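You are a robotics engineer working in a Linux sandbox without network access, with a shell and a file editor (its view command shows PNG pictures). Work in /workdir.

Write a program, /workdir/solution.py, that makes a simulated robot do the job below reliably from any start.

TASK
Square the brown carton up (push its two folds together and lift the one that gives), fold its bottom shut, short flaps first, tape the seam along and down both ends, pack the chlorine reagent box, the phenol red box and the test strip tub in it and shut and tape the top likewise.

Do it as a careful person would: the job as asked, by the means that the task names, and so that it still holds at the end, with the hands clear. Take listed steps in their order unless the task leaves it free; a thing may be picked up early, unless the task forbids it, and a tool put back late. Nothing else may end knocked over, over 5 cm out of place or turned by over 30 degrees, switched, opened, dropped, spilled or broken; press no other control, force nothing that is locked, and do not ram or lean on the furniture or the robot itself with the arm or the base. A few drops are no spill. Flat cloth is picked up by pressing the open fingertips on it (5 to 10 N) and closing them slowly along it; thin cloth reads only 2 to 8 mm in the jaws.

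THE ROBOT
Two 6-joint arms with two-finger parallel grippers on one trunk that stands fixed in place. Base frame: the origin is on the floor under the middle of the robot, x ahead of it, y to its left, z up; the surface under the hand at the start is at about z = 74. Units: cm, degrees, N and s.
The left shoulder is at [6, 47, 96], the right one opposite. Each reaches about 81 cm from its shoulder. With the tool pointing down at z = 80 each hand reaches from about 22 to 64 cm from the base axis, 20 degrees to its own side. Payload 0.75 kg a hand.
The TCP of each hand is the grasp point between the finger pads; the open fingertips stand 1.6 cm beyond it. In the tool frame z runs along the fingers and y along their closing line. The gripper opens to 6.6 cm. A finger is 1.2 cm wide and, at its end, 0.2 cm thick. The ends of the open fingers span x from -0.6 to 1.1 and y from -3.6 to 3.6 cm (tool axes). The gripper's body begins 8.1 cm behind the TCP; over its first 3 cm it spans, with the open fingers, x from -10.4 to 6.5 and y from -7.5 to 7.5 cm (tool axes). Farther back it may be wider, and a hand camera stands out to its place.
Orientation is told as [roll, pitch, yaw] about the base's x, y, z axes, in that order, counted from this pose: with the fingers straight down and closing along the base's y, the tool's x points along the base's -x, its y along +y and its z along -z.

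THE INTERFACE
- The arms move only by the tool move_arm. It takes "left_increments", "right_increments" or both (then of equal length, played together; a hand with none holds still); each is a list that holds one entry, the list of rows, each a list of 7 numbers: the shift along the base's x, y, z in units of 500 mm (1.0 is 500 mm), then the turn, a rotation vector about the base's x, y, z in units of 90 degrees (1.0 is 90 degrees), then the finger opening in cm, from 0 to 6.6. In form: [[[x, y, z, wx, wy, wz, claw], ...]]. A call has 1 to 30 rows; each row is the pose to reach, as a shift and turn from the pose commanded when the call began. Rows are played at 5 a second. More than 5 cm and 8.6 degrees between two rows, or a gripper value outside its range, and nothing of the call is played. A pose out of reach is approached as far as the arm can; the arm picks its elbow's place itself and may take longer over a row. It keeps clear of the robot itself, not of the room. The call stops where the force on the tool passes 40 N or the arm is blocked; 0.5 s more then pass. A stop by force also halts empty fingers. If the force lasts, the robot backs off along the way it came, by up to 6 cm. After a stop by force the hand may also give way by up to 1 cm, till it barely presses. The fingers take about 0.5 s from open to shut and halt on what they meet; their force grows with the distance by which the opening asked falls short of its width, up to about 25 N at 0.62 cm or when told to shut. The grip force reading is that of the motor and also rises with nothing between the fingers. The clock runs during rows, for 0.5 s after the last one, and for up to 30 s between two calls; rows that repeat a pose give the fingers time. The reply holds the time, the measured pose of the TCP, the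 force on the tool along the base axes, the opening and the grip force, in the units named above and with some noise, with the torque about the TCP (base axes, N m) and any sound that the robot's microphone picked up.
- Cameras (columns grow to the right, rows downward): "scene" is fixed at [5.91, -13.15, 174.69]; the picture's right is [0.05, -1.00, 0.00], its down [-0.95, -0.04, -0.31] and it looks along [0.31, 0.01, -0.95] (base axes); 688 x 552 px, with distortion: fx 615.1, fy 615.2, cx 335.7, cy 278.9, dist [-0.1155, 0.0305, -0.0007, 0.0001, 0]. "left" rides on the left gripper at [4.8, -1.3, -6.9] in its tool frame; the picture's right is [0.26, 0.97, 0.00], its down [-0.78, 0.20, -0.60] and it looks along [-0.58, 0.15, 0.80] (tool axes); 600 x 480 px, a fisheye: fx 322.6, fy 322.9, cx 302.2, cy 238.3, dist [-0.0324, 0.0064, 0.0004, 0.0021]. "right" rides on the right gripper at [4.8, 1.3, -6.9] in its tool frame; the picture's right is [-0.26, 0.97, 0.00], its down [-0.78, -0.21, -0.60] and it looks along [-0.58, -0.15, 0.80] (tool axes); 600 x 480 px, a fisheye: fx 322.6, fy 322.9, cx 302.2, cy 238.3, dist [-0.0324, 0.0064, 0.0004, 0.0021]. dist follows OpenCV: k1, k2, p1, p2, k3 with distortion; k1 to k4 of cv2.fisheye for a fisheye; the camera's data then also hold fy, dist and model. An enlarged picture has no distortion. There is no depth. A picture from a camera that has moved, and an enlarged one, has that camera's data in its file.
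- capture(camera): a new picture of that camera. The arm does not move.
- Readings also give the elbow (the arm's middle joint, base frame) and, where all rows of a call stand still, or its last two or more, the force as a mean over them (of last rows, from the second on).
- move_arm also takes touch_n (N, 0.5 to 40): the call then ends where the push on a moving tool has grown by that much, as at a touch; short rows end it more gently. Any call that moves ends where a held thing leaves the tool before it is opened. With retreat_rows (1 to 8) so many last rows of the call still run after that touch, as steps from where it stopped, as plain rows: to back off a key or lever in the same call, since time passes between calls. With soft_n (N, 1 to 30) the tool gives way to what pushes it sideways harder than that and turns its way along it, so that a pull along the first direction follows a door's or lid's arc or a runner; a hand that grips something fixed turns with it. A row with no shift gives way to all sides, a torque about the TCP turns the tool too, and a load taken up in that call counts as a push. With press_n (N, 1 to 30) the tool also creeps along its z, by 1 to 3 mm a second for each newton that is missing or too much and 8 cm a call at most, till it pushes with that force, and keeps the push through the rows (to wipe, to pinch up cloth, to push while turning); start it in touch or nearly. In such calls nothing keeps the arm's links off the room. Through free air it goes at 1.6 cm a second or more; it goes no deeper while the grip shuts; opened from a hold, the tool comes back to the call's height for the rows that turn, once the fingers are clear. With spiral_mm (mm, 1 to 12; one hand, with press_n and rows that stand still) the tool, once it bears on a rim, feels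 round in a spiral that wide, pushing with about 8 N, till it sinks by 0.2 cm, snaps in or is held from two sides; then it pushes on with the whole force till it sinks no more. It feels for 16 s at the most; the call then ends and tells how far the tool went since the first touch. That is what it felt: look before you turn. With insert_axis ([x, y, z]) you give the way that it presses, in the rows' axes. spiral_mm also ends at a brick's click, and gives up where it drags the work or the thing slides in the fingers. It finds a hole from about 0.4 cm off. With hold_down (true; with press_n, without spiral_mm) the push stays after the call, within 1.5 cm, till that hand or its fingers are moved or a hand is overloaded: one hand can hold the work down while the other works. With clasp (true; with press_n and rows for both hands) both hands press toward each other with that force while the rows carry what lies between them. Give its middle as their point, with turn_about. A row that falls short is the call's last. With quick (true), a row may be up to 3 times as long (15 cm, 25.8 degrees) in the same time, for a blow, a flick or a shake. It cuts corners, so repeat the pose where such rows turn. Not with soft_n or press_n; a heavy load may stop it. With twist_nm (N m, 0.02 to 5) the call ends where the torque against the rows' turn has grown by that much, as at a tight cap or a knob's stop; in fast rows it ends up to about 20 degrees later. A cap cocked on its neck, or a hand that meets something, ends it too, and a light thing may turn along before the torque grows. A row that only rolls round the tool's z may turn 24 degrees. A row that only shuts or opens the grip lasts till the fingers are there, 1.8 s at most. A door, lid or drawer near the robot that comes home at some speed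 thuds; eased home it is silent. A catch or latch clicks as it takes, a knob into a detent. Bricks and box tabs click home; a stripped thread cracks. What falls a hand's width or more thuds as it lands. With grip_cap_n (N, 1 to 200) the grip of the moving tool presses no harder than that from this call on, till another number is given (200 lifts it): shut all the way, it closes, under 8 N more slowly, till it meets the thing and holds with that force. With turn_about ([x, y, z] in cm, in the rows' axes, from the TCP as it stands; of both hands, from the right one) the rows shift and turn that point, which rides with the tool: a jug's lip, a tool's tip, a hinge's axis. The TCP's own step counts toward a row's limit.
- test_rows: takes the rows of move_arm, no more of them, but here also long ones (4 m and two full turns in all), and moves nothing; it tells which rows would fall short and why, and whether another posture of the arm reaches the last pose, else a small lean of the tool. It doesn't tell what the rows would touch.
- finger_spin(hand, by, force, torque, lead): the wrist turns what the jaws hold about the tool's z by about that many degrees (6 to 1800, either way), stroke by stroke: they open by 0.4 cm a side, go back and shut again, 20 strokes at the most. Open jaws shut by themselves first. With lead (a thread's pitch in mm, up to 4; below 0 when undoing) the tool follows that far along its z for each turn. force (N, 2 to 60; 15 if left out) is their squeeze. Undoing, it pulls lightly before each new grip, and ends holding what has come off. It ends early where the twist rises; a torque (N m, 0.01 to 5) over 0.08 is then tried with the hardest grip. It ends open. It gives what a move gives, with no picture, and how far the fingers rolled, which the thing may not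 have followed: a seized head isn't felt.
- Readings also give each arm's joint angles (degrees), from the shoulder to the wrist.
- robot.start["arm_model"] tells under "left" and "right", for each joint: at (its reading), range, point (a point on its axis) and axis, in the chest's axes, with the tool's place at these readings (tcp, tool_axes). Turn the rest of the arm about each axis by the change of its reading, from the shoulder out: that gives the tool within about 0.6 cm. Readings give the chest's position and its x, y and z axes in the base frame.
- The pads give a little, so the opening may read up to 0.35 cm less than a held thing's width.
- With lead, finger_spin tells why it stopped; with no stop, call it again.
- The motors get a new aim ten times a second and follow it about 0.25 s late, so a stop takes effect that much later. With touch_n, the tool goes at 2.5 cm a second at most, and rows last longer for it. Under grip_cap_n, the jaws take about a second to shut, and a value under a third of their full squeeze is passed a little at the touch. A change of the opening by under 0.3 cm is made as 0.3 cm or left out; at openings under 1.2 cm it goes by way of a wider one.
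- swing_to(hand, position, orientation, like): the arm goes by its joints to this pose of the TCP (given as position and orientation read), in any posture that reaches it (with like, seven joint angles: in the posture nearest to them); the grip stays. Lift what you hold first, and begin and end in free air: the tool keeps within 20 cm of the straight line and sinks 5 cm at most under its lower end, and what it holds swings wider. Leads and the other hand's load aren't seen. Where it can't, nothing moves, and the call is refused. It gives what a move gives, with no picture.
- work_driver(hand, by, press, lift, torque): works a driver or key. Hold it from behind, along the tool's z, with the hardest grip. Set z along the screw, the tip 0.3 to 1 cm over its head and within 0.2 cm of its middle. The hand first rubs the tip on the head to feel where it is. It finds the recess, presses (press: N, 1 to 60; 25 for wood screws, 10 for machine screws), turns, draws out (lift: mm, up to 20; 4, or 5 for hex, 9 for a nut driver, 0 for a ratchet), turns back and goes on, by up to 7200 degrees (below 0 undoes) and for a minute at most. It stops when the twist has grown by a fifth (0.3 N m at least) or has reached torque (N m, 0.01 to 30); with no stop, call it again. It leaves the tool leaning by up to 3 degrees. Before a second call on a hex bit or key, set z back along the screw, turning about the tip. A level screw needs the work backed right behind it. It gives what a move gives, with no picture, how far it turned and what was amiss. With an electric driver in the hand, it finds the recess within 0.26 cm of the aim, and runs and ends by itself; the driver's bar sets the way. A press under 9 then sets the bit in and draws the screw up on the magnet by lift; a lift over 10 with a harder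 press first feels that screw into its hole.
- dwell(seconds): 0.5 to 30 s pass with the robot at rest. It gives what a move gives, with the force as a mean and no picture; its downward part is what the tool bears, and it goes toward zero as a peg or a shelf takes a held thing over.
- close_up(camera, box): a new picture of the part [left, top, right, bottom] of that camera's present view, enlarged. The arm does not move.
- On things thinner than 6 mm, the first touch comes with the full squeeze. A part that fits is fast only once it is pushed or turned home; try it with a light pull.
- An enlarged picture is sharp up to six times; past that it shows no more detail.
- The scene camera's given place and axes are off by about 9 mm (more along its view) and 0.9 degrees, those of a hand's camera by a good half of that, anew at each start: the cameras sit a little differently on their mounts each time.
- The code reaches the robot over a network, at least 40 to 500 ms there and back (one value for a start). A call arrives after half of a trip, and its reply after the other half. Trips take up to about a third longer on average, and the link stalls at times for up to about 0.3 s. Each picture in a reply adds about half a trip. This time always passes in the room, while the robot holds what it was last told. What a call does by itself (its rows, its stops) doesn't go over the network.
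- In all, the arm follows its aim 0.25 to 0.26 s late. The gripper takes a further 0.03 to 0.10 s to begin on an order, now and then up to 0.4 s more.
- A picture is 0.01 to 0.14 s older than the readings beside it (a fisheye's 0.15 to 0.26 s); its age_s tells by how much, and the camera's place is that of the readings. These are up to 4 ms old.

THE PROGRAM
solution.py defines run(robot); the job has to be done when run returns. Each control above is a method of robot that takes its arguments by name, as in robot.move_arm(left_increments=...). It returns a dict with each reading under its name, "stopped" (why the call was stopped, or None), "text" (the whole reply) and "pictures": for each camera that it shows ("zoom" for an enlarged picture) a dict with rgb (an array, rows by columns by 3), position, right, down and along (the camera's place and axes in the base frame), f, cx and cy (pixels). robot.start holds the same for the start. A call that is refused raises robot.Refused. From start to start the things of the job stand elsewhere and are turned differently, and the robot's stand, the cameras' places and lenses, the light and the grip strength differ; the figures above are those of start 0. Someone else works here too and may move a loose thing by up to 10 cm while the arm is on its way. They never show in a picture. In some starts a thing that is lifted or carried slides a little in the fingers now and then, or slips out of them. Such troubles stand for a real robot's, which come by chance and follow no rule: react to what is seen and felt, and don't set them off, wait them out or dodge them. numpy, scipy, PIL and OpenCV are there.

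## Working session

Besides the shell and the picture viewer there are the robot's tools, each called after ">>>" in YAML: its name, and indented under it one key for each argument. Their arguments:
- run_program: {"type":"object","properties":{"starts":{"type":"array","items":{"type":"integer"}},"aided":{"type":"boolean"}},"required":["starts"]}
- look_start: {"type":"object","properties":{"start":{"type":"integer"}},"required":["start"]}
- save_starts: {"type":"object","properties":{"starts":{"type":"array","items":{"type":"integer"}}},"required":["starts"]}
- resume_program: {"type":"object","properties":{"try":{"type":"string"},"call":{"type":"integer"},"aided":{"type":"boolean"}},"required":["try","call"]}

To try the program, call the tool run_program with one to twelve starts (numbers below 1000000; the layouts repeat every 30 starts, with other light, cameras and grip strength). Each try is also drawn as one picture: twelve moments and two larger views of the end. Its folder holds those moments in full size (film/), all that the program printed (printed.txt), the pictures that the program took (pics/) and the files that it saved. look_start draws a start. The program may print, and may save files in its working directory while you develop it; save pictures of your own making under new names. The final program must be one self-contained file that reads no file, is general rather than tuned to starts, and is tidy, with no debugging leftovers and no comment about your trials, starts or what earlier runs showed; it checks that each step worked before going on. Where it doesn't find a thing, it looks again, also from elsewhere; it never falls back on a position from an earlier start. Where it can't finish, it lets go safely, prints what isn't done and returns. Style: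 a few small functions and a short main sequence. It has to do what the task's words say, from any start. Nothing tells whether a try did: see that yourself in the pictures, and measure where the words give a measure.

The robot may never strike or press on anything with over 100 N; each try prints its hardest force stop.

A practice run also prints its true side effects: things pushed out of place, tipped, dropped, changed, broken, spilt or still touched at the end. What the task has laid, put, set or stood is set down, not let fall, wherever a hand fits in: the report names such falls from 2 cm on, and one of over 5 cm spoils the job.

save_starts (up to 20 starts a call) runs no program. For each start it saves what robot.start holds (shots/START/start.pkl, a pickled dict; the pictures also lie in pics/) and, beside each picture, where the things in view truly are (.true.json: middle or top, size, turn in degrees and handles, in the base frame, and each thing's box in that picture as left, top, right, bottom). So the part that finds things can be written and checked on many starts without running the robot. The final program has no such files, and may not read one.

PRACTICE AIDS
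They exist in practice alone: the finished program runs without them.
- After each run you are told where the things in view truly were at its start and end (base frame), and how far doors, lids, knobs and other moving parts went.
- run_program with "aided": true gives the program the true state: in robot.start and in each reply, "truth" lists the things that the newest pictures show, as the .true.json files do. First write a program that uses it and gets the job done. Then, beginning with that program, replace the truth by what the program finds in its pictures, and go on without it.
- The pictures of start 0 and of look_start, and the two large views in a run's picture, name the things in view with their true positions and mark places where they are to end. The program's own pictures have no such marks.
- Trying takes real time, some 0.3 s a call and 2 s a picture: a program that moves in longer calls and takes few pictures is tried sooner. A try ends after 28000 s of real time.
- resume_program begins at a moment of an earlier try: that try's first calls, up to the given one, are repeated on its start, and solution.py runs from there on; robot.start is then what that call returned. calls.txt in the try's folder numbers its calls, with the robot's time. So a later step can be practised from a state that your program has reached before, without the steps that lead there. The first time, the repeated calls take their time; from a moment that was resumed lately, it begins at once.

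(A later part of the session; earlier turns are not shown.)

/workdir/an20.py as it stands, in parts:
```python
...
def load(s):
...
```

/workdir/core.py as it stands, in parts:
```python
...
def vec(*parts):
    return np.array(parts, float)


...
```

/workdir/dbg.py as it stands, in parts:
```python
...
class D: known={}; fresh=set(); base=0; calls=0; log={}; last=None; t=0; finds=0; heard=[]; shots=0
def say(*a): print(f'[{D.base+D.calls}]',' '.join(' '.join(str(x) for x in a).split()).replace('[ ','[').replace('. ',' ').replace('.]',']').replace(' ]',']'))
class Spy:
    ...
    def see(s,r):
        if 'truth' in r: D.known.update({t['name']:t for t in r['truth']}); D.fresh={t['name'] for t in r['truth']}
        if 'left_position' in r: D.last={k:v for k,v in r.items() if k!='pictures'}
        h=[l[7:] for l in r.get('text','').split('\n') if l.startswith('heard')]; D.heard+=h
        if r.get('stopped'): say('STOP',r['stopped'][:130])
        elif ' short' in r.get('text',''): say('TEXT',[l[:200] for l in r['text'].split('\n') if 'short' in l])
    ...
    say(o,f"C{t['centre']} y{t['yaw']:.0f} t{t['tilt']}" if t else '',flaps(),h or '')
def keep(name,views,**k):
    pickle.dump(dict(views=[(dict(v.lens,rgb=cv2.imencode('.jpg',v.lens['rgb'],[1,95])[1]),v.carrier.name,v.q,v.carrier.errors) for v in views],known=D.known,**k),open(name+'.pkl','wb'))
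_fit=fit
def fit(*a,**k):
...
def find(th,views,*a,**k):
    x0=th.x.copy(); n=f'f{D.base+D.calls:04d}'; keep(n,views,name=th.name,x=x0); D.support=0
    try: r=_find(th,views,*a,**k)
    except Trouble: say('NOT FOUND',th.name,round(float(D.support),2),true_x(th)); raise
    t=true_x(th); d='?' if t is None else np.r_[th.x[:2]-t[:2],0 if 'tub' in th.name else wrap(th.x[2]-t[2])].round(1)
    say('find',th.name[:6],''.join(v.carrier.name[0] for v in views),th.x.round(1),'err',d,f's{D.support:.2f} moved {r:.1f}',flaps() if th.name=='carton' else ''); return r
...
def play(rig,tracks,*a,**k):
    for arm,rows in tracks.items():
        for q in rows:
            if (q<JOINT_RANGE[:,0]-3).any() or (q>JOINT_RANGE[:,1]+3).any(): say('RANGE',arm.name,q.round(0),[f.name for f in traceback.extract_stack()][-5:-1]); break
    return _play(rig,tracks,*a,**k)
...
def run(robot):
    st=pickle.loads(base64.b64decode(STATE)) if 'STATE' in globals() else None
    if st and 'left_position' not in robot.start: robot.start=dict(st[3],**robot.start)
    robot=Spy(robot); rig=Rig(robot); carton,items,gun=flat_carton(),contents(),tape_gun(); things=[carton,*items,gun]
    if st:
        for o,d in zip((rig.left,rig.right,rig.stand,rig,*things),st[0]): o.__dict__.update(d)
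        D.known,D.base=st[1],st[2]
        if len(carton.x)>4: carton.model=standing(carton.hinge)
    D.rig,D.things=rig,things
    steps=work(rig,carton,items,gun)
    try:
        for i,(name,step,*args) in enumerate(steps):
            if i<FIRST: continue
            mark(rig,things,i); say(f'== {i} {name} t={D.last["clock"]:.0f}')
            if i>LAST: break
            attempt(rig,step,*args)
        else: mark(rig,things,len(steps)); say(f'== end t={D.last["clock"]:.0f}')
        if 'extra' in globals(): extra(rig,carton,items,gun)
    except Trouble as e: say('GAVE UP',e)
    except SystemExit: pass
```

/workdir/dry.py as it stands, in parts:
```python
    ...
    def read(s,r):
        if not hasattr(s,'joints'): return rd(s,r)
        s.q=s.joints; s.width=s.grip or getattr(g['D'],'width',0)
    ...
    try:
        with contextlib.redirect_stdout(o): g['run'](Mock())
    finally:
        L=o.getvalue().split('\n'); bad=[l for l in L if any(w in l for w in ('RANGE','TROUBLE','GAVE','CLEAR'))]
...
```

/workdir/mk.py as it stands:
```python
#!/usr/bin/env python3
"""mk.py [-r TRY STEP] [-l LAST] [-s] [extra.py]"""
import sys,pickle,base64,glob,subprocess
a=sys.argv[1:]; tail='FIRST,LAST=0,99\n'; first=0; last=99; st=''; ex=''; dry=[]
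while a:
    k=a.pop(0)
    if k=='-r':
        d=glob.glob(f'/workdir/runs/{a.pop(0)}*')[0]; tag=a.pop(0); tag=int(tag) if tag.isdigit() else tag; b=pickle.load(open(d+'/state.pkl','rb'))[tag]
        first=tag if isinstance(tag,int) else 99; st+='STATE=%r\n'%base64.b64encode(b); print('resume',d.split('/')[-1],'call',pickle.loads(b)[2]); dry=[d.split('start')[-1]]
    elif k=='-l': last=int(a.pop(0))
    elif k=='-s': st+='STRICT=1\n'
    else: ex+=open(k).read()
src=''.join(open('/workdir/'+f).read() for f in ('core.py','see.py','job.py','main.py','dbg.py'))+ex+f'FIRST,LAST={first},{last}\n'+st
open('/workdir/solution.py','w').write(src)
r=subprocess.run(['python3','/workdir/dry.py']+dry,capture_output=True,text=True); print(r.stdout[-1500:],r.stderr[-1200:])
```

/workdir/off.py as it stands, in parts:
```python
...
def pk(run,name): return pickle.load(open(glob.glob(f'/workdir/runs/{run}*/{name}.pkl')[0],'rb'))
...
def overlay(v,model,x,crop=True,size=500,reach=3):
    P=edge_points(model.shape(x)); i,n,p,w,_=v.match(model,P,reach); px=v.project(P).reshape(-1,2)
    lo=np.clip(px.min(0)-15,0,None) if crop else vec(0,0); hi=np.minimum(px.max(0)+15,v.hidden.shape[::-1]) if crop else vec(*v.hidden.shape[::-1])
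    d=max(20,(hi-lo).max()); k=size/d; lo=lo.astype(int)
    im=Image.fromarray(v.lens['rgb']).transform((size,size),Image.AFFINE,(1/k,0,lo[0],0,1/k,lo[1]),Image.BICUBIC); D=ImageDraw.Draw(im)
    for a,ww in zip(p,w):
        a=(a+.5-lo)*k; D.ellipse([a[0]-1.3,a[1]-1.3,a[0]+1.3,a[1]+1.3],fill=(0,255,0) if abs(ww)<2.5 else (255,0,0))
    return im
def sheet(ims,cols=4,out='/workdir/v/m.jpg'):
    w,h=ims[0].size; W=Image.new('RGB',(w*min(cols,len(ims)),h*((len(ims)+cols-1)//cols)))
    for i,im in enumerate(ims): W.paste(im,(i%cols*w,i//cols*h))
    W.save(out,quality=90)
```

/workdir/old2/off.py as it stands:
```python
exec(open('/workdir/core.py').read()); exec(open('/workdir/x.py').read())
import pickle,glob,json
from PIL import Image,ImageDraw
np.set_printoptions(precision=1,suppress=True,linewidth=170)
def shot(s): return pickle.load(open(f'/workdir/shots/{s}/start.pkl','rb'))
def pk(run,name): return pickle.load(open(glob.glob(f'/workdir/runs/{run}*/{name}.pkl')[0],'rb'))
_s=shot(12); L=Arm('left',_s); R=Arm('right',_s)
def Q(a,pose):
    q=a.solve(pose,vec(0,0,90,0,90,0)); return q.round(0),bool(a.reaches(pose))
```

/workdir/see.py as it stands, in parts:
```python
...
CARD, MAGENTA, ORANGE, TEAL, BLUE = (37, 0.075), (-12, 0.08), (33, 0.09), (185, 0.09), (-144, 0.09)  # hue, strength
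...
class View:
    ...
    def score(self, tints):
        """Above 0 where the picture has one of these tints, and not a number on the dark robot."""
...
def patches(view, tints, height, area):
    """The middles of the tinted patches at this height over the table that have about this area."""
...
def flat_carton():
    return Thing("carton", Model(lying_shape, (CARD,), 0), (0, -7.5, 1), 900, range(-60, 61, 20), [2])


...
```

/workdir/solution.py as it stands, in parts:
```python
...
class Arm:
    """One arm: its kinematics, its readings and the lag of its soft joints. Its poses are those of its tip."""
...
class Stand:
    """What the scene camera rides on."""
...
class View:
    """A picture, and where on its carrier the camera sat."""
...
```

>>> run_program:
  starts: [12,17,28,5]
  aided: true

```text
start 12: the program crashed; ended at 5 s after 2 calls; force stops 0; side effects: none; picture: runs/066_start12/film.png
truly, at the start (base frame, cm): brown carton middle [36.0, -4.1, 74.2], turned -78.0 degrees; chlorine reagent box middle [42.6, 20.5, 75.7], turned -34.0 degrees; brown carton inside top [31.6, -5.0, 81.8], turned -78.0 degrees; phenol red box middle [31.6, 26.9, 75.5], turned 141.0 degrees; test strip tub middle [55.7, 16.3, 76.2], turned -112.0 degrees; brown carton left bottom flap middle [26.9, -2.5, 74.8], turned to 0.0 degrees (shut 90.0, open 0.0); brown carton left top flap middle [43.5, 1.1, 74.8], turned to 0.0 degrees (shut 90.0, open 0.0); brown carton front bottom flap middle [27.3, -6.0, 74.2], turned to 0.0 degrees (shut 90.0, open 0.0); brown carton left wall middle [35.2, -0.7, 74.8], turned to 2.0 degrees (shut 90.0, open 0.0); brown carton back bottom flap middle [30.5, -20.6, 75.1], turned to 0.0 degrees (shut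 90.0, open 0.0); brown carton back wall middle [39.2, -18.7, 75.1], turned to 178.0 degrees (shut 90.0, open 0.0); brown carton front top flap middle [44.7, -2.2, 74.2], turned to 0.0 degrees (shut 90.0, open 0.0); brown carton back top flap middle [47.9, -16.8, 75.1], turned to 0.0 degrees (shut 90.0, open 0.0)
truly, at the end (base frame, cm): brown carton middle [36.0, -4.1, 74.2], turned -78.0 degrees; chlorine reagent box middle [42.6, 20.5, 75.7], turned -34.0 degrees; brown carton inside top [31.6, -5.0, 81.8], turned -78.0 degrees; phenol red box middle [31.6, 26.9, 75.5], turned 141.0 degrees; test strip tub middle [55.7, 16.3, 76.2], turned -112.0 degrees; blue tape gun middle [39.7, -50.7, 76.9], turned 2.0 degrees; brown carton right bottom flap middle [31.6, -24.0, 74.4], turned to -0.0 degrees (shut 90.0, open 0.0); brown carton back bottom flap middle [30.5, -20.6, 75.1], turned to 0.0 degrees (shut 90.0, open 0.0); brown carton right wall middle [39.9, -22.2, 74.4], turned to 2.0 degrees (shut 90.0, open 0.0)
truly, parts that move: brown carton left bottom flap turns from 90 (shut) to 0 (open) degrees: 0 at the start, 0 to 0 on the way, 0 at the end; brown carton left top flap turns from 90 (shut) to 0 (open) degrees: 0 at the start, 0 to 0 on the way, 0 at the end; brown carton front bottom flap turns from 90 (shut) to 0 (open) degrees: 0 at the start, 0 to 0 on the way, 0 at the end; brown carton left wall turns from 90 (shut) to 0 (open) degrees: 2 at the start, 2 to 2 on the way, 2 at the end; brown carton back bottom flap turns from 90 (shut) to 0 (open) degrees: 0 at the start, 0 to 0 on the way, 0 at the end; brown carton back wall turns from 90 (shut) to 0 (open) degrees: 178 at the start, 178 to 178 on the way, 178 at the end; brown carton front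 top flap turns from 90 (shut) to 0 (open) degrees: 0 at the start, 0 to 0 on the way, 0 at the end; brown carton back top flap turns from 90 (shut) to 0 (open) degrees: 0 at the start, 0 to 0 on the way, 0 at the end
[0] == 0 find the carton t=0
Traceback (most recent call last):
  File "solution.py", line 1045, in run
    attempt(rig,step,*args)
    ~~~~~~~^^^^^^^^^^^^^^^^
  File "solution.py", line 938, in attempt
    return step(rig, *things)
  File "solution.py", line 722, in calibrate
    carton.find(views)
    ~~~~~~~~~~~^^^^^^^
  File "solution.py", line 1002, in find
    x0=th.x.copy(); n=f'f{D.base+D.calls:04d}'; keep(n,views,name=th.name,x=x0); D.support=0
                                                ~~~~^^^^^^^^^^^^^^^^^^^^^^^^^^^
TypeError: keep() got multiple values for argument 'name'

start 17: the program crashed; ended at 5 s after 2 calls; force stops 0; side effects: none; picture: runs/066_start17/film.png
truly, at the start (base frame, cm): brown carton middle [38.5, -28.6, 74.2], turned -81.0 degrees; chlorine reagent box middle [35.7, -7.2, 75.7], turned 54.0 degrees; brown carton inside top [34.1, -29.3, 81.8], turned -81.0 degrees; phenol red box middle [45.5, 16.6, 75.5], turned 179.0 degrees; test strip tub middle [54.4, -8.5, 76.2], turned -118.0 degrees; brown carton left bottom flap middle [29.6, -26.4, 74.8], turned to 0.0 degrees (shut 90.0, open 0.0); brown carton front bottom flap middle [29.7, -30.0, 74.2], turned to 0.0 degrees (shut 90.0, open 0.0); brown carton left wall middle [38.0, -25.1, 74.8], turned to 2.0 degrees (shut 90.0, open 0.0); brown carton back bottom flap middle [32.0, -44.8, 75.1], turned to 0.0 degrees (shut 90.0, open 0.0); brown carton back wall middle [40.8, -43.4, 75.1], turned to 178.0 degrees (shut 90.0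, open 0.0); brown carton left top flap middle [46.4, -23.8, 74.8], turned to 0.0 degrees (shut 90.0, open 0.0); brown carton front top flap middle [47.3, -27.2, 74.2], turned to 0.0 degrees (shut 90.0, open 0.0); brown carton right bottom flap middle [33.0, -48.2, 74.4], turned to -0.0 degrees (shut 90.0, open 0.0); brown carton right wall middle [41.4, -46.9, 74.4], turned to 2.0 degrees (shut 90.0, open 0.0); brown carton back top flap middle [49.6, -42.0, 75.1], turned to 0.0 degrees (shut 90.0, open 0.0); brown carton right top flap middle [49.7, -45.6, 74.4], turned to -0.0 degrees (shut 90.0, open 0.0)
truly, at the end (base frame, cm): brown carton middle [38.5, -28.6, 74.2], turned -81.0 degrees; chlorine reagent box middle [35.7, -7.2, 75.7], turned 54.0 degrees; brown carton inside top [34.1, -29.3, 81.8], turned -81.0 degrees; phenol red box middle [45.5, 16.6, 75.5], turned 179.0 degrees; test strip tub middle [54.4, -8.5, 76.2], turned -118.0 degrees; brown carton back bottom flap middle [32.0, -44.8, 75.1], turned to 0.0 degrees (shut 90.0, open 0.0); brown carton right bottom flap middle [33.0, -48.2, 74.4], turned to -0.0 degrees (shut 90.0, open 0.0); brown carton back wall middle [40.8, -43.4, 75.1], turned to 178.0 degrees (shut 90.0, open 0.0); brown carton right wall middle [41.4, -46.9, 74.4], turned to 2.0 degrees (shut 90.0, open 0.0); blue tape gun middle [43.7, -65.8, 76.9], turned 3.0 degrees; brown carton right top flap middle [49.7, -45.6, 74.4], turned to -0.0 degrees (shut 90.0, open 0.0); brown carton back top flap middle [49.6, -42.0, 75.1], turned to 0.0 degrees (shut 90.0, open 0.0); brown carton front bottom flap middle [29.7, -30.0, 74.2], turned to 0.0 degrees (shut 90.0, open 0.0); brown carton left bottom flap middle [29.6, -26.4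, 74.8], turned to 0.0 degrees (shut 90.0, open 0.0); brown carton left wall middle [38.0, -25.1, 74.8], turned to 2.0 degrees (shut 90.0, open 0.0); brown carton front top flap middle [47.3, -27.2, 74.2], turned to 0.0 degrees (shut 90.0, open 0.0)
truly, parts that move: brown carton left bottom flap turns from 90 (shut) to 0 (open) degrees: 0 at the start, 0 to 0 on the way, 0 at the end; brown carton front bottom flap turns from 90 (shut) to 0 (open) degrees: 0 at the start, 0 to 0 on the way, 0 at the end; brown carton left wall turns from 90 (shut) to 0 (open) degrees: 2 at the start, 2 to 2 on the way, 2 at the end; brown carton back bottom flap turns from 90 (shut) to 0 (open) degrees: 0 at the start, 0 to 0 on the way, 0 at the end; brown carton back wall turns from 90 (shut) to 0 (open) degrees: 178 at the start, 178 to 178 on the way, 178 at the end; brown carton left top flap turns from 90 (shut) to 0 (open) degrees: 0 at the start, 0 to 0 on the way, 0 at the end; brown carton front top flap turns from 90 (shut) to 0 (open) degrees: 0 at the start, 0 to 0 on the way, 0 at the end; brown carton right bottom flap turns from 90 (shut) to 0 (open) degrees: -0 at the start, -0 to -0 on the way, -0 at the end
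[0] == 0 find the carton t=0
Traceback (most recent call last):
  File "solution.py", line 1045, in run
    attempt(rig,step,*args)
    ~~~~~~~^^^^^^^^^^^^^^^^
  File "solution.py", line 938, in attempt
    return step(rig, *things)
  File "solution.py", line 722, in calibrate
    carton.find(views)
    ~~~~~~~~~~~^^^^^^^
  File "solution.py", line 1002, in find
    x0=th.x.copy(); n=f'f{D.base+D.calls:04d}'; keep(n,views,name=th.name,x=x0); D.support=0
                                                ~~~~^^^^^^^^^^^^^^^^^^^^^^^^^^^
TypeError: keep() got multiple values for argument 'name'

start 28: the program crashed; ended at 4 s after 2 calls; force stops 0; side effects: none; picture: runs/066_start28/film.png
truly, at the start (base frame, cm): brown carton middle [34.4, -10.8, 74.2], turned -56.0 degrees; chlorine reagent box middle [28.3, 16.6, 75.7], turned -123.0 degrees; brown carton inside top [30.7, -13.3, 81.8], turned -56.0 degrees; phenol red box middle [39.0, 33.8, 75.5], turned 96.0 degrees; test strip tub middle [50.1, 11.0, 76.2], turned -36.0 degrees; brown carton left bottom flap middle [25.4, -12.6, 74.8], turned to 0.0 degrees (shut 90.0, open 0.0); brown carton left wall middle [32.5, -7.9, 74.8], turned to 2.0 degrees (shut 90.0, open 0.0); brown carton front bottom flap middle [27.0, -15.8, 74.2], turned to 0.0 degrees (shut 90.0, open 0.0); brown carton left top flap middle [39.5, -3.2, 74.8], turned to 0.0 degrees (shut 90.0, open 0.0); brown carton front top flap middle [41.8, -5.9, 74.2], turned to 0.0 degrees (shut 90.0, open 0.0); brown carton back bottom flap middle [35.4, -28.2, 75.1], turned to 0.0 degrees (shut 90.0, open 0.0); brown carton back wall middle [42.7, -23.3, 75.1], turned to 178.0 degrees (shut 90.0, open 0.0); brown carton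 back top flap middle [50.1, -18.3, 75.1], turned to 0.0 degrees (shut 90.0, open 0.0)
truly, at the end (base frame, cm): brown carton middle [34.4, -10.8, 74.2], turned -56.0 degrees; chlorine reagent box middle [28.3, 16.6, 75.7], turned -123.0 degrees; brown carton inside top [30.7, -13.3, 81.8], turned -56.0 degrees; phenol red box middle [39.0, 33.8, 75.5], turned 96.0 degrees; test strip tub middle [50.1, 11.0, 76.2], turned -36.0 degrees; blue tape gun middle [47.5, -45.3, 76.9], turned -11.0 degrees; brown carton back bottom flap middle [35.4, -28.2, 75.1], turned to 0.0 degrees (shut 90.0, open 0.0); brown carton back wall middle [42.7, -23.3, 75.1], turned to 178.0 degrees (shut 90.0, open 0.0)
truly, parts that move: brown carton left bottom flap turns from 90 (shut) to 0 (open) degrees: 0 at the start, 0 to 0 on the way, 0 at the end; brown carton left wall turns from 90 (shut) to 0 (open) degrees: 2 at the start, 2 to 2 on the way, 2 at the end; brown carton front bottom flap turns from 90 (shut) to 0 (open) degrees: 0 at the start, 0 to 0 on the way, 0 at the end; brown carton left top flap turns from 90 (shut) to 0 (open) degrees: 0 at the start, 0 to 0 on the way, 0 at the end; brown carton front top flap turns from 90 (shut) to 0 (open) degrees: 0 at the start, 0 to 0 on the way, 0 at the end; brown carton back bottom flap turns from 90 (shut) to 0 (open) degrees: 0 at the start, 0 to 0 on the way, 0 at the end; brown carton back wall turns from 90 (shut) to 0 (open) degrees: 178 at the start, 178 to 178 on the way, 178 at the end; brown carton back top flap turns from 90 (shut) to 0 (open) degrees: 0 at the start, 0 to 0 on the way, 0 at the end
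[0] == 0 find the carton t=0
Traceback (most recent call last):
  File "solution.py", line 1045, in run
    attempt(rig,step,*args)
    ~~~~~~~^^^^^^^^^^^^^^^^
  File "solution.py", line 938, in attempt
    return step(rig, *things)
  File "solution.py", line 722, in calibrate
    carton.find(views)
    ~~~~~~~~~~~^^^^^^^
  File "solution.py", line 1002, in find
    x0=th.x.copy(); n=f'f{D.base+D.calls:04d}'; keep(n,views,name=th.name,x=x0); D.support=0
                                                ~~~~^^^^^^^^^^^^^^^^^^^^^^^^^^^
TypeError: keep() got multiple values for argument 'name'

start 5: the program crashed; ended at 5 s after 2 calls; force stops 0; side effects: none; picture: runs/066_start5/film.png
truly, at the start (base frame, cm): brown carton middle [36.6, -23.1, 74.2], turned -78.0 degrees; chlorine reagent box middle [47.1, 4.1, 75.7], turned 170.0 degrees; brown carton inside top [32.2, -24.0, 81.8], turned -78.0 degrees; phenol red box middle [52.5, 18.3, 75.5], turned 120.0 degrees; test strip tub middle [30.7, 0.6, 76.2], turned -172.0 degrees; brown carton back wall middle [39.8, -37.7, 75.1], turned to 178.0 degrees (shut 90.0, open 0.0); brown carton back top flap middle [48.5, -35.8, 75.1], turned to 0.0 degrees (shut 90.0, open 0.0); brown carton back bottom flap middle [31.1, -39.6, 75.1], turned to 0.0 degrees (shut 90.0, open 0.0); blue tape gun middle [45.9, -61.9, 76.9], turned 16.0 degrees; brown carton front top flap middle [45.2, -21.1, 74.2], turned to 0.0 degrees (shut 90.0, open 0.0); brown carton left wall middle [35.8, -19.6, 74.8], turned to 2.0 degrees (shut 90.0, open 0.0); brown carton front bottom flap middle [27.9, -25.0, 74.2], turned to 0.0 degrees (shut 90.0, open 0.0); brown carton left top flap middle [44.1, -17.8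, 74.8], turned to 0.0 degrees (shut 90.0, open 0.0); brown carton left bottom flap middle [27.5, -21.5, 74.8], turned to 0.0 degrees (shut 90.0, open 0.0); leaflet middle [71.5, -23.9, 87.3], turned -92.0 degrees
truly, at the end (base frame, cm): brown carton middle [36.6, -23.1, 74.2], turned -78.0 degrees; chlorine reagent box middle [47.1, 4.1, 75.7], turned 170.0 degrees; brown carton inside top [32.2, -24.0, 81.8], turned -78.0 degrees; phenol red box middle [52.5, 18.3, 75.5], turned 120.0 degrees; test strip tub middle [30.7, 0.6, 76.2], turned -172.0 degrees; brown carton back bottom flap middle [31.1, -39.6, 75.1], turned to 0.0 degrees (shut 90.0, open 0.0); blue tape gun middle [45.9, -61.9, 76.9], turned 16.0 degrees; brown carton back wall middle [39.8, -37.7, 75.1], turned to 178.0 degrees (shut 90.0, open 0.0); brown carton back top flap middle [48.5, -35.8, 75.1], turned to 0.0 degrees (shut 90.0, open 0.0); brown carton front bottom flap middle [27.9, -25.0, 74.2], turned to 0.0 degrees (shut 90.0, open 0.0); brown carton left bottom flap middle [27.5, -21.5, 74.8], turned to 0.0 degrees (shut 90.0, open 0.0); brown carton left wall middle [35.8, -19.6, 74.8], turned to 2.0 degrees (shut 90.0, open 0.0)
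truly, parts that move: brown carton back wall turns from 90 (shut) to 0 (open) degrees: 178 at the start, 178 to 178 on the way, 178 at the end; brown carton back top flap turns from 90 (shut) to 0 (open) degrees: 0 at the start, 0 to 0 on the way, 0 at the end; brown carton back bottom flap turns from 90 (shut) to 0 (open) degrees: 0 at the start, 0 to 0 on the way, 0 at the end; brown carton front top flap turns from 90 (shut) to 0 (open) degrees: 0 at the start, 0 to 0 on the way, 0 at the end; brown carton left wall turns from 90 (shut) to 0 (open) degrees: 2 at the start, 2 to 2 on the way, 2 at the end; brown carton front bottom flap turns from 90 (shut) to 0 (open) degrees: 0 at the start, 0 to 0 on the way, 0 at the end; brown carton left top flap turns from 90 (shut) to 0 (open) degrees: 0 at the start, 0 to 0 on the way, 0 at the end; brown carton left bottom flap turns from 90 (shut) to 0 (open) degrees: 0 at the start, 0 to 0 on the way, 0 at the end
[0] == 0 find the carton t=0
Traceback (most recent call last):
  File "solution.py", line 1045, in run
    attempt(rig,step,*args)
    ~~~~~~~^^^^^^^^^^^^^^^^
  File "solution.py", line 938, in attempt
    return step(rig, *things)
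  File "solution.py", line 722, in calibrate
    carton.find(views)
    ~~~~~~~~~~~^^^^^^^
  File "solution.py", line 1002, in find
    x0=th.x.copy(); n=f'f{D.base+D.calls:04d}'; keep(n,views,name=th.name,x=x0); D.support=0
                                                ~~~~^^^^^^^^^^^^^^^^^^^^^^^^^^^
TypeError: keep() got multiple values for argument 'name'
```

```bash
cd /workdir && python3 - <<'E'
s=open('dbg.py').read()
s=s.replace("def keep(name,views,**k):","def keep(file,views,**k):").replace("open(name+'.pkl','wb'))\n_fit","open(file+'.pkl','wb'))\n_fit")
s=s.replace(".replace(' ]',']'))",".replace(' ]',']'),file=LOG,flush=True)").replace("def say(","LOG=sys.stdout if 'dry' in __import__('os').getcwd() else open('log.txt','w')\ndef say(")
s=s.replace("    except SystemExit: pass","    except SystemExit: pass\n    except Exception:\n        if LOG is sys.stdout: raise\n        say('CRASH',traceback.format_exc()[-900:]); print('crash')")
open('dbg.py','w').write(s)
s=open('dry.py').read()
s=s.replace("    try:\n        with contextlib","    g['LOG']=o\n    try:\n        with contextlib").replace("('RANGE',","('CRASH','RANGE',")
open('dry.py','w').write(s)
E
cat >> off.py <<'E'
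def views_of(run,name):
    d=pk(run,name); C={'left':Arm('left',_s),'right':Arm('right',_s),'scene':Stand()}; V=[]
    for lens,n,q,e in d['views']:
        C[n].q=q; C[n].errors=e; V.append(View(dict(lens,rgb=cv2.imdecode(lens['rgb'],1)),C[n]))
    return V,d
E
python3 mk.py && cd /tmp/dry && python3 - <<'E'
import runpy,pickle
g=runpy.run_path('/workdir/solution.py')['run'].__globals__
st=pickle.load(open('/workdir/shots/12/start.pkl','rb'))
v=g['View'](st['pictures']['scene'],g['Stand']()); c=g['flat_carton'](); c.find([v])
E
```

```text
12 dry ['[95] == end t=0']
 
[0] find carton s [37.2 -4.3 12.7 -2.4] err ? s0.96 moved 37.5
```

>>> run_program:
  starts: [12,17,28]
  aided: true

```text
start 12: the program ran to its end; ended at 643 s after 400 calls; force stops 4, the hardest at 54 N; side effects: none; picture: runs/067_start12/film.png
truly, at the start (base frame, cm): brown carton middle [36.0, -4.1, 74.2], turned -78.0 degrees; chlorine reagent box middle [42.6, 20.5, 75.7], turned -34.0 degrees; brown carton inside top [31.6, -5.0, 81.8], turned -78.0 degrees; phenol red box middle [31.6, 26.9, 75.5], turned 141.0 degrees; test strip tub middle [55.7, 16.3, 76.2], turned -112.0 degrees; brown carton left bottom flap middle [26.9, -2.5, 74.8], turned to 0.0 degrees (shut 90.0, open 0.0); brown carton left top flap middle [43.5, 1.1, 74.8], turned to 0.0 degrees (shut 90.0, open 0.0); brown carton front bottom flap middle [27.3, -6.0, 74.2], turned to 0.0 degrees (shut 90.0, open 0.0); brown carton left wall middle [35.2, -0.7, 74.8], turned to 2.0 degrees (shut 90.0, open 0.0); brown carton back bottom flap middle [30.5, -20.6, 75.1], turned to 0.0 degrees (shut 90.0, open 0.0); brown carton back wall middle [39.2, -18.7, 75.1], turned to 178.0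 degrees (shut 90.0, open 0.0); brown carton front top flap middle [44.7, -2.2, 74.2], turned to 0.0 degrees (shut 90.0, open 0.0); brown carton back top flap middle [47.9, -16.8, 75.1], turned to 0.0 degrees (shut 90.0, open 0.0)
truly, at the end (base frame, cm): brown carton middle [49.6, 0.4, 74.2], turned -92.0 degrees; chlorine reagent box middle [27.8, 16.2, 75.7], turned 0.0 degrees; brown carton inside top [45.2, 0.5, 81.9], turned -92.0 degrees; phenol red box middle [27.7, 26.4, 75.5], turned -180.0 degrees; test strip tub middle [55.7, 16.3, 76.2], turned -112.0 degrees; brown carton right bottom flap middle [40.6, -17.9, 74.5], turned to 0.5 degrees (shut 90.0, open 0.0); brown carton back bottom flap middle [40.3, -14.3, 75.2], turned to -1.0 degrees (shut 90.0, open 0.0); brown carton back wall middle [49.2, -14.6, 75.1], turned to 177.8 degrees (shut 90.0, open 0.0); blue tape gun middle [39.7, -50.7, 76.9], turned 2.0 degrees; brown carton left bottom flap middle [41.2, 4.1, 74.8], turned to 0.3 degrees (shut 90.0, open 0.0); brown carton front bottom flap middle [40.7, 0.6, 74.2], turned to -0.0 degrees (shut 90.0, open 0.0); brown carton left wall middle [49.7, 3.9, 74.9], turned to 2.2 degrees (shut 90.0, open 0.0); brown carton back top flap middle [58.0, -14.9, 75.1], turned to 0.1 degrees (shut 90.0, open 0.0)
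truly, parts that move: brown carton left bottom flap turns from 90 (shut) to 0 (open) degrees: 0 at the start, 0 to 3.8 on the way, 0.3 at the end; brown carton left top flap turns from 90 (shut) to 0 (open) degrees: 0 at the start, 0 to 0 on the way, 0 at the end; brown carton front bottom flap turns from 90 (shut) to 0 (open) degrees: 0 at the start, -2.8 to 0 on the way, -0 at the end; brown carton left wall turns from 90 (shut) to 0 (open) degrees: 2 at the start, 2 to 16.8 on the way, 2.2 at the end; brown carton back bottom flap turns from 90 (shut) to 0 (open) degrees: 0 at the start, -5.5 to 0 on the way, -1 at the end; brown carton back wall turns from 90 (shut) to 0 (open) degrees: 178 at the start, 163.2 to 178 on the way, 177.8 at the end; brown carton front top flap turns from 90 (shut) to 0 (open) degrees: 0 at the start, 0 to 0.3 on the way, 0.3 at the end; brown carton back top flap turns from 90 (shut) to 0 (open) degrees: 0 at the start, 0 to 0.1 on the way, 0.1 at the end

start 17: the program ran to its end; ended at 458 s after 315 calls; force stops 1, the hardest at 48 N; side effects: none; picture: runs/067_start17/film.png
truly, at the start (base frame, cm): brown carton middle [38.5, -28.6, 74.2], turned -81.0 degrees; chlorine reagent box middle [35.7, -7.2, 75.7], turned 54.0 degrees; brown carton inside top [34.1, -29.3, 81.8], turned -81.0 degrees; phenol red box middle [45.5, 16.6, 75.5], turned 179.0 degrees; test strip tub middle [54.4, -8.5, 76.2], turned -118.0 degrees; brown carton left bottom flap middle [29.6, -26.4, 74.8], turned to 0.0 degrees (shut 90.0, open 0.0); brown carton front bottom flap middle [29.7, -30.0, 74.2], turned to 0.0 degrees (shut 90.0, open 0.0); brown carton left wall middle [38.0, -25.1, 74.8], turned to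 2.0 degrees (shut 90.0, open 0.0); brown carton back bottom flap middle [32.0, -44.8, 75.1], turned to 0.0 degrees (shut 90.0, open 0.0); brown carton back wall middle [40.8, -43.4, 75.1], turned to 178.0 degrees (shut 90.0, open 0.0); brown carton left top flap middle [46.4, -23.8, 74.8], turned to 0.0 degrees (shut 90.0, open 0.0); brown carton front top flap middle [47.3, -27.2, 74.2], turned to 0.0 degrees (shut 90.0, open 0.0); brown carton right bottom flap middle [33.0, -48.2, 74.4], turned to -0.0 degrees (shut 90.0, open 0.0); brown carton right wall middle [41.4, -46.9, 74.4], turned to 2.0 degrees (shut 90.0, open 0.0); brown carton back top flap middle [49.6, -42.0, 75.1], turned to 0.0 degrees (shut 90.0, open 0.0); brown carton right top flap middle [49.7, -45.6, 74.4], turned to -0.0 degrees (shut 90.0, open 0.0)
truly, at the end (base frame, cm): brown carton middle [46.6, -1.6, 74.2], turned -94.0 degrees; chlorine reagent box middle [27.5, 15.5, 75.7], turned 0.0 degrees; brown carton inside top [42.1, -1.3, 81.9], turned -94.0 degrees; phenol red box middle [55.1, 15.4, 75.5], turned -1.0 degrees; test strip tub middle [27.5, 25.5, 76.2], turned -95.0 degrees; brown carton back bottom flap middle [36.9, -12.6, 84.0], turned to 0.0 degrees (shut 90.0, open 0.0); brown carton back wall middle [45.8, -13.2, 84.0], turned to 141.1 degrees (shut 90.0, open 0.0); brown carton right bottom flap middle [37.0, -17.9, 78.9], turned to -0.0 degrees (shut 90.0, open 0.0); brown carton right wall middle [45.4, -18.5, 78.9], turned to 38.9 degrees (shut 90.0, open 0.0); brown carton back top flap middle [54.7, -13.8, 84.0], turned to 0.0 degrees (shut 90.0, open 0.0); brown carton left bottom flap middle [38.5, 4.2, 79.2], turned to -0.1 degrees (shut 90.0, open 0.0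); brown carton right top flap middle [53.9, -19.1, 78.9], turned to -0.0 degrees (shut 90.0, open 0.0); brown carton left wall middle [47.0, 3.7, 79.2], turned to 38.9 degrees (shut 90.0, open 0.0); brown carton left top flap middle [55.4, 3.1, 79.2], turned to 0.0 degrees (shut 90.0, open 0.0); brown carton front bottom flap middle [37.7, -1.0, 74.2], turned to -0.0 degrees (shut 90.0, open 0.0)
truly, parts that move: brown carton left bottom flap turns from 90 (shut) to 0 (open) degrees: 0 at the start, -0.1 to 0 on the way, -0.1 at the end; brown carton front bottom flap turns from 90 (shut) to 0 (open) degrees: 0 at the start, 0 to 0 on the way, -0 at the end; brown carton left wall turns from 90 (shut) to 0 (open) degrees: 2 at the start, 2 to 94.9 on the way, 38.9 at the end; brown carton back bottom flap turns from 90 (shut) to 0 (open) degrees: 0 at the start, 0 to 0 on the way, 0 at the end; brown carton back wall turns from 90 (shut) to 0 (open) degrees: 178 at the start, 85.1 to 178 on the way, 141.1 at the end; brown carton left top flap turns from 90 (shut) to 0 (open) degrees: 0 at the start, 0 to 0 on the way, 0 at the end; brown carton front top flap turns from 90 (shut) to 0 (open) degrees: 0 at the start, 0 to 0 on the way, 0 at the end; brown carton right bottom flap turns from 90 (shut) to 0 (open) degrees: -0 at the start, -0 to -0 on the way, -0 at the end

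start 28: the program ran to its end; ended at 47 s after 32 calls; force stops 0; side effects: none; picture: runs/067_start28/film.png
truly, at the start (base frame, cm): brown carton middle [34.4, -10.8, 74.2], turned -56.0 degrees; chlorine reagent box middle [28.3, 16.6, 75.7], turned -123.0 degrees; brown carton inside top [30.7, -13.3, 81.8], turned -56.0 degrees; phenol red box middle [39.0, 33.8, 75.5], turned 96.0 degrees; test strip tub middle [50.1, 11.0, 76.2], turned -36.0 degrees; brown carton left bottom flap middle [25.4, -12.6, 74.8], turned to 0.0 degrees (shut 90.0, open 0.0); brown carton left wall middle [32.5, -7.9, 74.8], turned to 2.0 degrees (shut 90.0, open 0.0); brown carton front bottom flap middle [27.0, -15.8, 74.2], turned to 0.0 degrees (shut 90.0, open 0.0); brown carton left top flap middle [39.5, -3.2, 74.8], turned to 0.0 degrees (shut 90.0, open 0.0); brown carton front top flap middle [41.8, -5.9, 74.2], turned to 0.0 degrees (shut 90.0, open 0.0); brown carton back bottom flap middle [35.4, -28.2, 75.1], turned to 0.0 degrees (shut 90.0, open 0.0); brown carton back wall middle [42.7, -23.3, 75.1], turned to 178.0 degrees (shut 90.0, open 0.0); brown carton back top flap middle [50.1, -18.3, 75.1], turned to 0.0 degrees (shut 90.0, open 0.0)
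truly, at the end (base frame, cm): brown carton middle [34.4, -10.8, 74.2], turned -56.0 degrees; chlorine reagent box middle [28.3, 16.6, 75.7], turned -123.0 degrees; brown carton inside top [30.7, -13.3, 81.8], turned -56.0 degrees; phenol red box middle [39.0, 33.8, 75.5], turned 96.0 degrees; test strip tub middle [50.1, 11.0, 76.2], turned -36.0 degrees; brown carton back bottom flap middle [35.4, -28.2, 75.1], turned to 0.0 degrees (shut 90.0, open 0.0); brown carton back wall middle [42.7, -23.3, 75.1], turned to 178.0 degrees (shut 90.0, open 0.0); brown carton front bottom flap middle [27.0, -15.8, 74.2], turned to 0.0 degrees (shut 90.0, open 0.0); brown carton left bottom flap middle [25.4, -12.6, 74.8], turned to 0.0 degrees (shut 90.0, open 0.0); brown carton back top flap middle [50.1, -18.3, 75.1], turned to 0.0 degrees (shut 90.0, open 0.0); brown carton left wall middle [32.5, -7.9, 74.8], turned to 2.0 degrees (shut 90.0, open 0.0); blue tape gun middle [47.5, -45.3, 76.9], turned -11.0 degrees; brown carton front top flap middle [41.8, -5.9, 74.2], turned to 0.0 degrees (shut 90.0, open 0.0); brown carton left top flap middle [39.5, -3.2, 74.8], turned to 0.0 degrees (shut 90.0, open 0.0)
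truly, parts that move: brown carton left bottom flap turns from 90 (shut) to 0 (open) degrees: 0 at the start, 0 to 0 on the way, 0 at the end; brown carton left wall turns from 90 (shut) to 0 (open) degrees: 2 at the start, 2 to 2 on the way, 2 at the end; brown carton front bottom flap turns from 90 (shut) to 0 (open) degrees: 0 at the start, 0 to 0 on the way, 0 at the end; brown carton left top flap turns from 90 (shut) to 0 (open) degrees: 0 at the start, 0 to 0 on the way, 0 at the end; brown carton front top flap turns from 90 (shut) to 0 (open) degrees: 0 at the start, 0 to 0 on the way, 0 at the end; brown carton back bottom flap turns from 90 (shut) to 0 (open) degrees: 0 at the start, 0 to 0 on the way, 0 at the end; brown carton back wall turns from 90 (shut) to 0 (open) degrees: 178 at the start, 178 to 178 on the way, 178 at the end; brown carton back top flap turns from 90 (shut) to 0 (open) degrees: 0 at the start, 0 to 0 on the way, 0 at the end
```

```bash
cd /workdir && cut -c1-200 runs/067_start17/log.txt | head -70; echo; cut -c1-160 runs/067_start28/log.txt | head -5; echo; cut -c1-200 runs/067_start12/log.txt | head -48
```

```text
[0] == 0 find the carton t=0
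[2] find carton s [40.9 -29.5 8.2 3.1] err [2.4 -0.9 -0.8] s0.92 moved 50.4 W=2
[44] find carton s [40.9 -29.5 8.1 3.1] err [2.4 -0.9 -0.9] s0.92 moved 0.0 W=2
[44] calib 0.95 19 scene [-0.4 -0.34 0.29 0.4 0.67 0.68] L [-0.1 -0.2 -0.3 -0.7 -0.3 -0 0.6 0.5 0.1 -3.7 0.6 0.9 -0.1 0 -0.2] R [-0 -0.4 0.5 -0.2 -0 0.1 -0.1 -0.2 -0.3 0.8 1.6 1.7 0.4 0.1 -0]
[44] == 1 set the items aside t=87
[47] find chlori sl [35.4 -6.7 55.2] err [-0.3 0.5 1.2] s0.74 moved 36.1
[50] find phenol sl [45.1 17.1 179.4] err [-0.4 0.5 0.4] s0.72 moved 48.2
[53] find test s sl [54.3 -8.3 8.4] err [-0.1 0.2 0] s0.63 moved 54.9
[56] find chlori l [35.5 -7 54.5] err [-0.2 0.2 0.5] s0.88 moved 0.3
[70] find chlori l [27.1 15.8 -0.2] err [-0.4 0.3 -0.2] s0.88 moved 0.2
[73] find phenol l [45.3 17 178.9] err [-0.2 0.4 -0.1] s0.64 moved 0.3
[90] find phenol l [53.5 16 -0.4] err [-0.5 0.6 -0.4] s0.87 moved 0.5
[93] find test s r [54.5 -8 34.1] err [0.1 0.5 0] s0.77 moved 0.3
[105] find test s r [46 -0.3 24.9] err [-0.1 0.3 0] s0.69 moved 0.3
[108] find test s l [45.8 0 -57.3] err [-0.3 0.6 0] s0.62 moved 0.3
[123] find test s l [26.9 25.8 87.1] err [-0.6 0.3 0] s0.63 moved 0.2
[123] == 2 slide the carton into place t=215
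[128] find carton slr [38.5 -28.4 8.9 2.4] err [-0 0.2 -0.1] s0.98 moved 0.2 W=2
[132] find carton slr [38.5 -28.3 9.1 2.1] err [-0 0.3 0.1] s0.93 moved 0.1 W=2
[143] find carton slr [44.9 -1.2 -2.3 1] err [-0 0.3 0.7] s0.98 moved 27.9 W=2
[147] find carton slr [44.9 -1.1 -2.5 2.2] err [-0 0.4 0.5] s0.90 moved 0.1 W=2
[158] find carton slr [45 -0.8 -3 1.2] err [-0 0.4 0] s0.98 moved 0.3 W=2
[162] find carton slr [45 -0.8 -3.1 2.1] err [-0 0.4 -0.1] s0.90 moved 0.0 W=2
[176] find carton slr [44.7 -0.7 -1.6 1.1] err [-0.1 0.3 0.4] s0.98 moved 0.3 W=2
[176] == 3 square the carton up t=279
[181] find carton slr [44.7 -0.7 -1.6 1.2] err [-0.1 0.3 0.4] s0.98 moved 0.0 W=2
[185] find carton slr [44.8 -0.7 -1.8 1.7] err [0 0.3 0.2] s0.82 moved 0.1 W=2
[208] STOP stopped in row 5 (right hand): the force on the tool passed its limit at 48 N (the readings are from after the stop); the commande
[208] TROUBLE stopped in row 5 (right hand): the force on the tool passed its limit at 48 N (the readings are from after the stop); the commanded pose is now the measured one ['square', 'loosen', 'shi
[208] L[33 -2.4 74.2] e[0 0 0] F[-2 1 2] R[35.5 -28.4 74.2] e[0 0 0] F[-2 -1 4] C[45.6, -1.2, 74.2] y-93 t0 W=2
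[219] find carton slr [45.5 -0.8 -3.1 1] err [-0.1 0.4 -0.1] s0.98 moved 0.7 W=2
[223] find carton slr [45.6 -0.9 -3.4 1.8] err [-0 0.3 -0.4] s0.83 moved 0.1 W=2
[251] find carton slr [46.3 -1.1 -4.1 1] err [-0.1 0.3 -0.1] s0.98 moved 0.7 W=2
[255] find carton slr [46.5 -0.9 -5 1.4] err [0.1 0.5 -1] s0.81 moved 0.3 W=2
[275] find carton slr [46.6 -1.1 -3.7 38.5] err [-0 0.5 0.3] s0.97 moved 0.1 W=39
[279] NOT FOUND carton 0.29 [46.6 -1.6 -4]
[279] TROUBLE the carton is not to be seen ['square', 'overbend', 'stop_left_fold']
[279] L[47.3 11.6 82] e[-0 0 0] F[-8 4 2] w0.0 R[44.9 -26.9 94.5] e[0.1 0.1 -0.1] F[-7 -2 1] w2.24 C[46.6, -1.6, 74.2] y-94 t0 W=39
[290] find carton slr [46.6 -1.1 -3.8 38.5] err [-0 0.5 0.2] s0.95 moved 0.0 W=39
[294] NOT FOUND carton 0.49 [46.6 -1.6 -4]
[294] TROUBLE the carton is not to be seen ['square', 'overbend', 'stop_left_fold']
[294] L[47.4 11.4 82.2] e[-0 -0.2 0.2] F[-6 3 4] w0.0 R[44.9 -26.9 94.5] e[0.1 0.1 -0.1] F[-7 -2 0] w2.24 C[46.6, -1.6, 74.2] y-94 t0 W=39
[305] find carton slr [46.6 -1.1 -3.8 38.5] err [0 0.5 0.2] s0.97 moved 0.0 W=39
[309] NOT FOUND carton 0.46 [46.6 -1.6 -4]
[309] TROUBLE the carton is not to be seen ['square', 'overbend', 'stop_left_fold']
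[309] L[47.3 11.5 82] e[-0.2 -0.1 -0] F[-8 4 3] w0.0 R[44.9 -27 94.6] e[0 -0.1 0.1] F[-6 -1 2] w2.2 C[46.6, -1.6, 74.2] y-94 t0 W=39
[315] GAVE UP the carton is not to be seen

[0] == 0 find the carton t=0
[2] NOT FOUND carton 0.0 [34.4 -10.8 34]
[2] TROUBLE the carton is not to be seen ['calibrate', 'find', 'find']
[2] L[29.9 52 104.2] e[-0.1 0 0.2] F[4 2 2] R[30 -52 104.2] e[0 -0 0.2] F[5 -3 3] C[34.4, -10.8, 74.2] y-56 t0 W=2
[10] NOT FOUND carton 0.0 [34.4 -10.8 34]

[0] == 0 find the carton t=0
[2] find carton s [37.2 -4.3 12.9 -1.9] err [1.2 -0.2 0.9] s0.98 moved 37.5 W=2
[47] find carton s [37.2 -4.3 12.9 -1.7] err [1.2 -0.2 0.9] s0.98 moved 0.0 W=2
[47] calib 0.97 22 scene [-0.67 0.33 1.28 -0.07 0.53 -0.51] L [-0.7 0.6 0.6 -0.2 0.1 -0.1 -0.3 -0.2 0.1 0.8 2.9 1.3 0.5 -0.1 -0.3] R [-0.8 -0.3 0.4 0 -0.4 -0.1 0.6 -0.3 -0 -2.2 1.2 -2.5 -0.1 -0 -0]
[47] == 1 set the items aside t=95
[50] find chlori sl [42.1 20.4 326.3] err [-0.5 -0.1 0.3] s0.67 moved 46.8
[53] find phenol sl [31.2 26.7 141.3] err [-0.4 -0.2 0.3] s0.76 moved 41.1
[56] find test s sl [55.1 16.2 72] err [-0.6 -0.1 0] s0.76 moved 57.5
[59] find chlori l [42.1 20.3 326.3] err [-0.5 -0.2 0.3] s0.88 moved 0.1
[72] find chlori l [27.3 16 -0.2] err [-0.5 -0.2 -0.2] s0.85 moved 0.3
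[75] find phenol l [31.2 26.8 141] err [-0.4 -0.1 0] s0.88 moved 0.1
[87] find phenol l [27.1 26.2 179.9] err [-0.6 -0.2 -0.1] s0.90 moved 0.3
[87] == 2 slide the carton into place t=156
[92] find carton slr [35.5 -4.3 12.3 1.4] err [-0.5 -0.2 0.3] s0.99 moved 0.0 W=2
[96] find carton slr [35.5 -4.4 12.3 1.9] err [-0.5 -0.3 0.3] s0.93 moved 0.0 W=2
[109] find carton slr [44.6 -1.2 0 1.2] err [-0.4 -0.3 0] s0.99 moved 9.6 W=2
[109] == 3 square the carton up t=184
[114] find carton slr [44.6 -1.2 0 1.2] err [-0.4 -0.3 0] s0.99 moved 0.0 W=2
[118] find carton slr [44.6 -1.1 -0.1 2] err [-0.4 -0.2 -0.1] s0.95 moved 0.0 W=2
[142] STOP stopped in row 5 (right hand): the force on the tool passed its limit at 48 N (the readings are from after the stop); the commande
[142] TROUBLE stopped in row 5 (right hand): the force on the tool passed its limit at 48 N (the readings are from after the stop); the commanded pose is now the measured one ['square', 'loosen', 'shi
[142] L[32.9 -3.2 74.3] e[0 0 0] F[0 0 4] R[36.3 -29.2 74.3] e[0 0 0] F[-5 -6 9] C[45.6, -1.1, 74.2] y-91 t0 W=2
[153] find carton slr [45.2 -1.3 -0.6 1.2] err [-0.3 -0.2 0.4] s0.99 moved 0.6 W=2
[157] find carton slr [45.2 -1.3 -0.7 2.1] err [-0.3 -0.2 0.3] s0.96 moved 0.0 W=2
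[185] find carton slr [46.1 -1.4 -1.2 2.8] err [-0.4 -0.3 -0.2] s0.99 moved 0.9 W=4 bb=-1 rb=1
[189] find carton slr [46.1 -1.3 -1.3 3.9] err [-0.4 -0.2 -0.3] s0.92 moved 0.0 W=4 bb=-1 rb=1
[205] find carton slr [46.1 -0.7 -1.2 2.9] err [-0.4 -0.2 -0.2] s0.99 moved 0.6 W=4 bb=-1 rb=1
[209] find carton slr [46.1 -0.6 -1.3 3.9] err [-0.4 -0.1 -0.3] s0.95 moved 0.1 W=4 bb=-1 rb=1
[230] STOP stopped in row 5 (right hand): the force on the tool passed its limit at 54 N (the readings are from after the stop); the commande
[230] TROUBLE stopped in row 5 (right hand): the force on the tool passed its limit at 54 N (the readings are from after the stop); the commanded pose is now the measured one ['square', 'loosen', 'shi
[230] L[34.3 -2.4 75.1] e[0 0 0] F[-1 -1 3] R[37 -28.5 74.3] e[0 0 0] F[0 -0 0] C[46.7, -0.7, 74.2] y-91 t0 W=2 bb=-1 rb=1
[241] find carton slr [46.3 -0.9 -1.1 1.2] err [-0.4 -0.2 -0.1] s0.99 moved 0.3 W=2 bb=-1 rb=1
[245] find carton slr [46.3 -0.9 -1.2 2] err [-0.4 -0.2 -0.2] s0.94 moved 0.1 W=2 bb=-1 rb=1
[267] find carton slr [47.3 -0.5 -0.9 1.2] err [-0.4 -0.2 0.1] s0.98 moved 1.0 W=2 rb=1
[271] find carton slr [47.3 -0.5 -0.9 2.4] err [-0.4 -0.2 0.1] s0.92 moved 0.0 W=2 rb=1
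[289] find carton slr [47.3 -0.1 -1 1.3] err [-0.4 -0.2 -0] s0.99 moved 0.4 W=2 rb=1
[293] find carton slr [47.4 -0.1 -1.2 2.2] err [-0.3 -0.2 -0.2] s0.94 moved 0.1 W=2 rb=1
[313] STOP stopped in row 5 (right hand): the force on the tool passed its limit at 46 N (the readings are from after the stop); the commande
[313] TROUBLE stopped in row 5 (right hand): the force on the tool passed its limit at 46 N (the readings are from after the stop); the commanded pose is now the measured one ['square', 'loosen', 'shi
[313] L[35.8 -1.7 75.1] e[0 0 0] F[-0 -2 3] R[38.3 -27.9 74.3] e[0 0 0] F[-1 -1 2] C[47.9, -0.1, 74.2] y-91 t0 W=2 rb=1
[324] find carton slr [47.5 -0.3 -1 1.3] err [-0.4 -0.2 0] s0.98 moved 0.3 W=2 rb=1
[328] find carton slr [47.5 -0.3 -1.2 2.1] err [-0.4 -0.2 -0.2] s0.95 moved 0.0 W=2 rb=1
[350] find carton slr [48.5 0.1 -0.6 1.3] err [-0.4 -0.2 0.4] s0.99 moved 1.1 W=2 bb=-1
[354] find carton slr [48.5 0.1 -0.6 2.4] err [-0.4 -0.2 0.4] s0.91 moved 0.0 W=2 bb=-1
[370] find carton slr [48.6 0.3 -0.7 1.4] err [-0.3 -0.2 0.3] s0.98 moved 0.2 W=2 bb=-1
[374] find carton slr [48.6 0.4 -0.8 2.1] err [-0.3 -0.1 0.2] s0.95 moved 0.1 W=2 bb=-1
[394] STOP stopped in row 6 (right hand): the force on the tool passed its limit at 48 N (the readings are from after the stop); the commande
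[394] TROUBLE stopped in row 6 (right hand): the force on the tool passed its limit at 48 N (the readings are from after the stop); the commanded pose is now the measured one ['square', 'loosen', 'shi
```

```bash
cd /workdir && python3 - <<'E'
exec(open('off.py').read())
V,d=views_of('067_start28','f0002'); c=flat_carton()
ims=[overlay(V[0],c.model,vec(34.4,-10.8,34,2),crop=False), Image.fromarray((np.nan_to_num(V[0].score((CARD,)),nan=-.1)*1500+128).clip(0,255).astype(np.uint8)).convert('RGB').resize((500,401))]
print(patches(V[0],(CARD,),1,900))
V,d=views_of('067_start17','f0279')
for v in V: ims.append(overlay(v,c.model,d['x'],crop=False))
sheet(ims,3)
E
```

```text
[]
```

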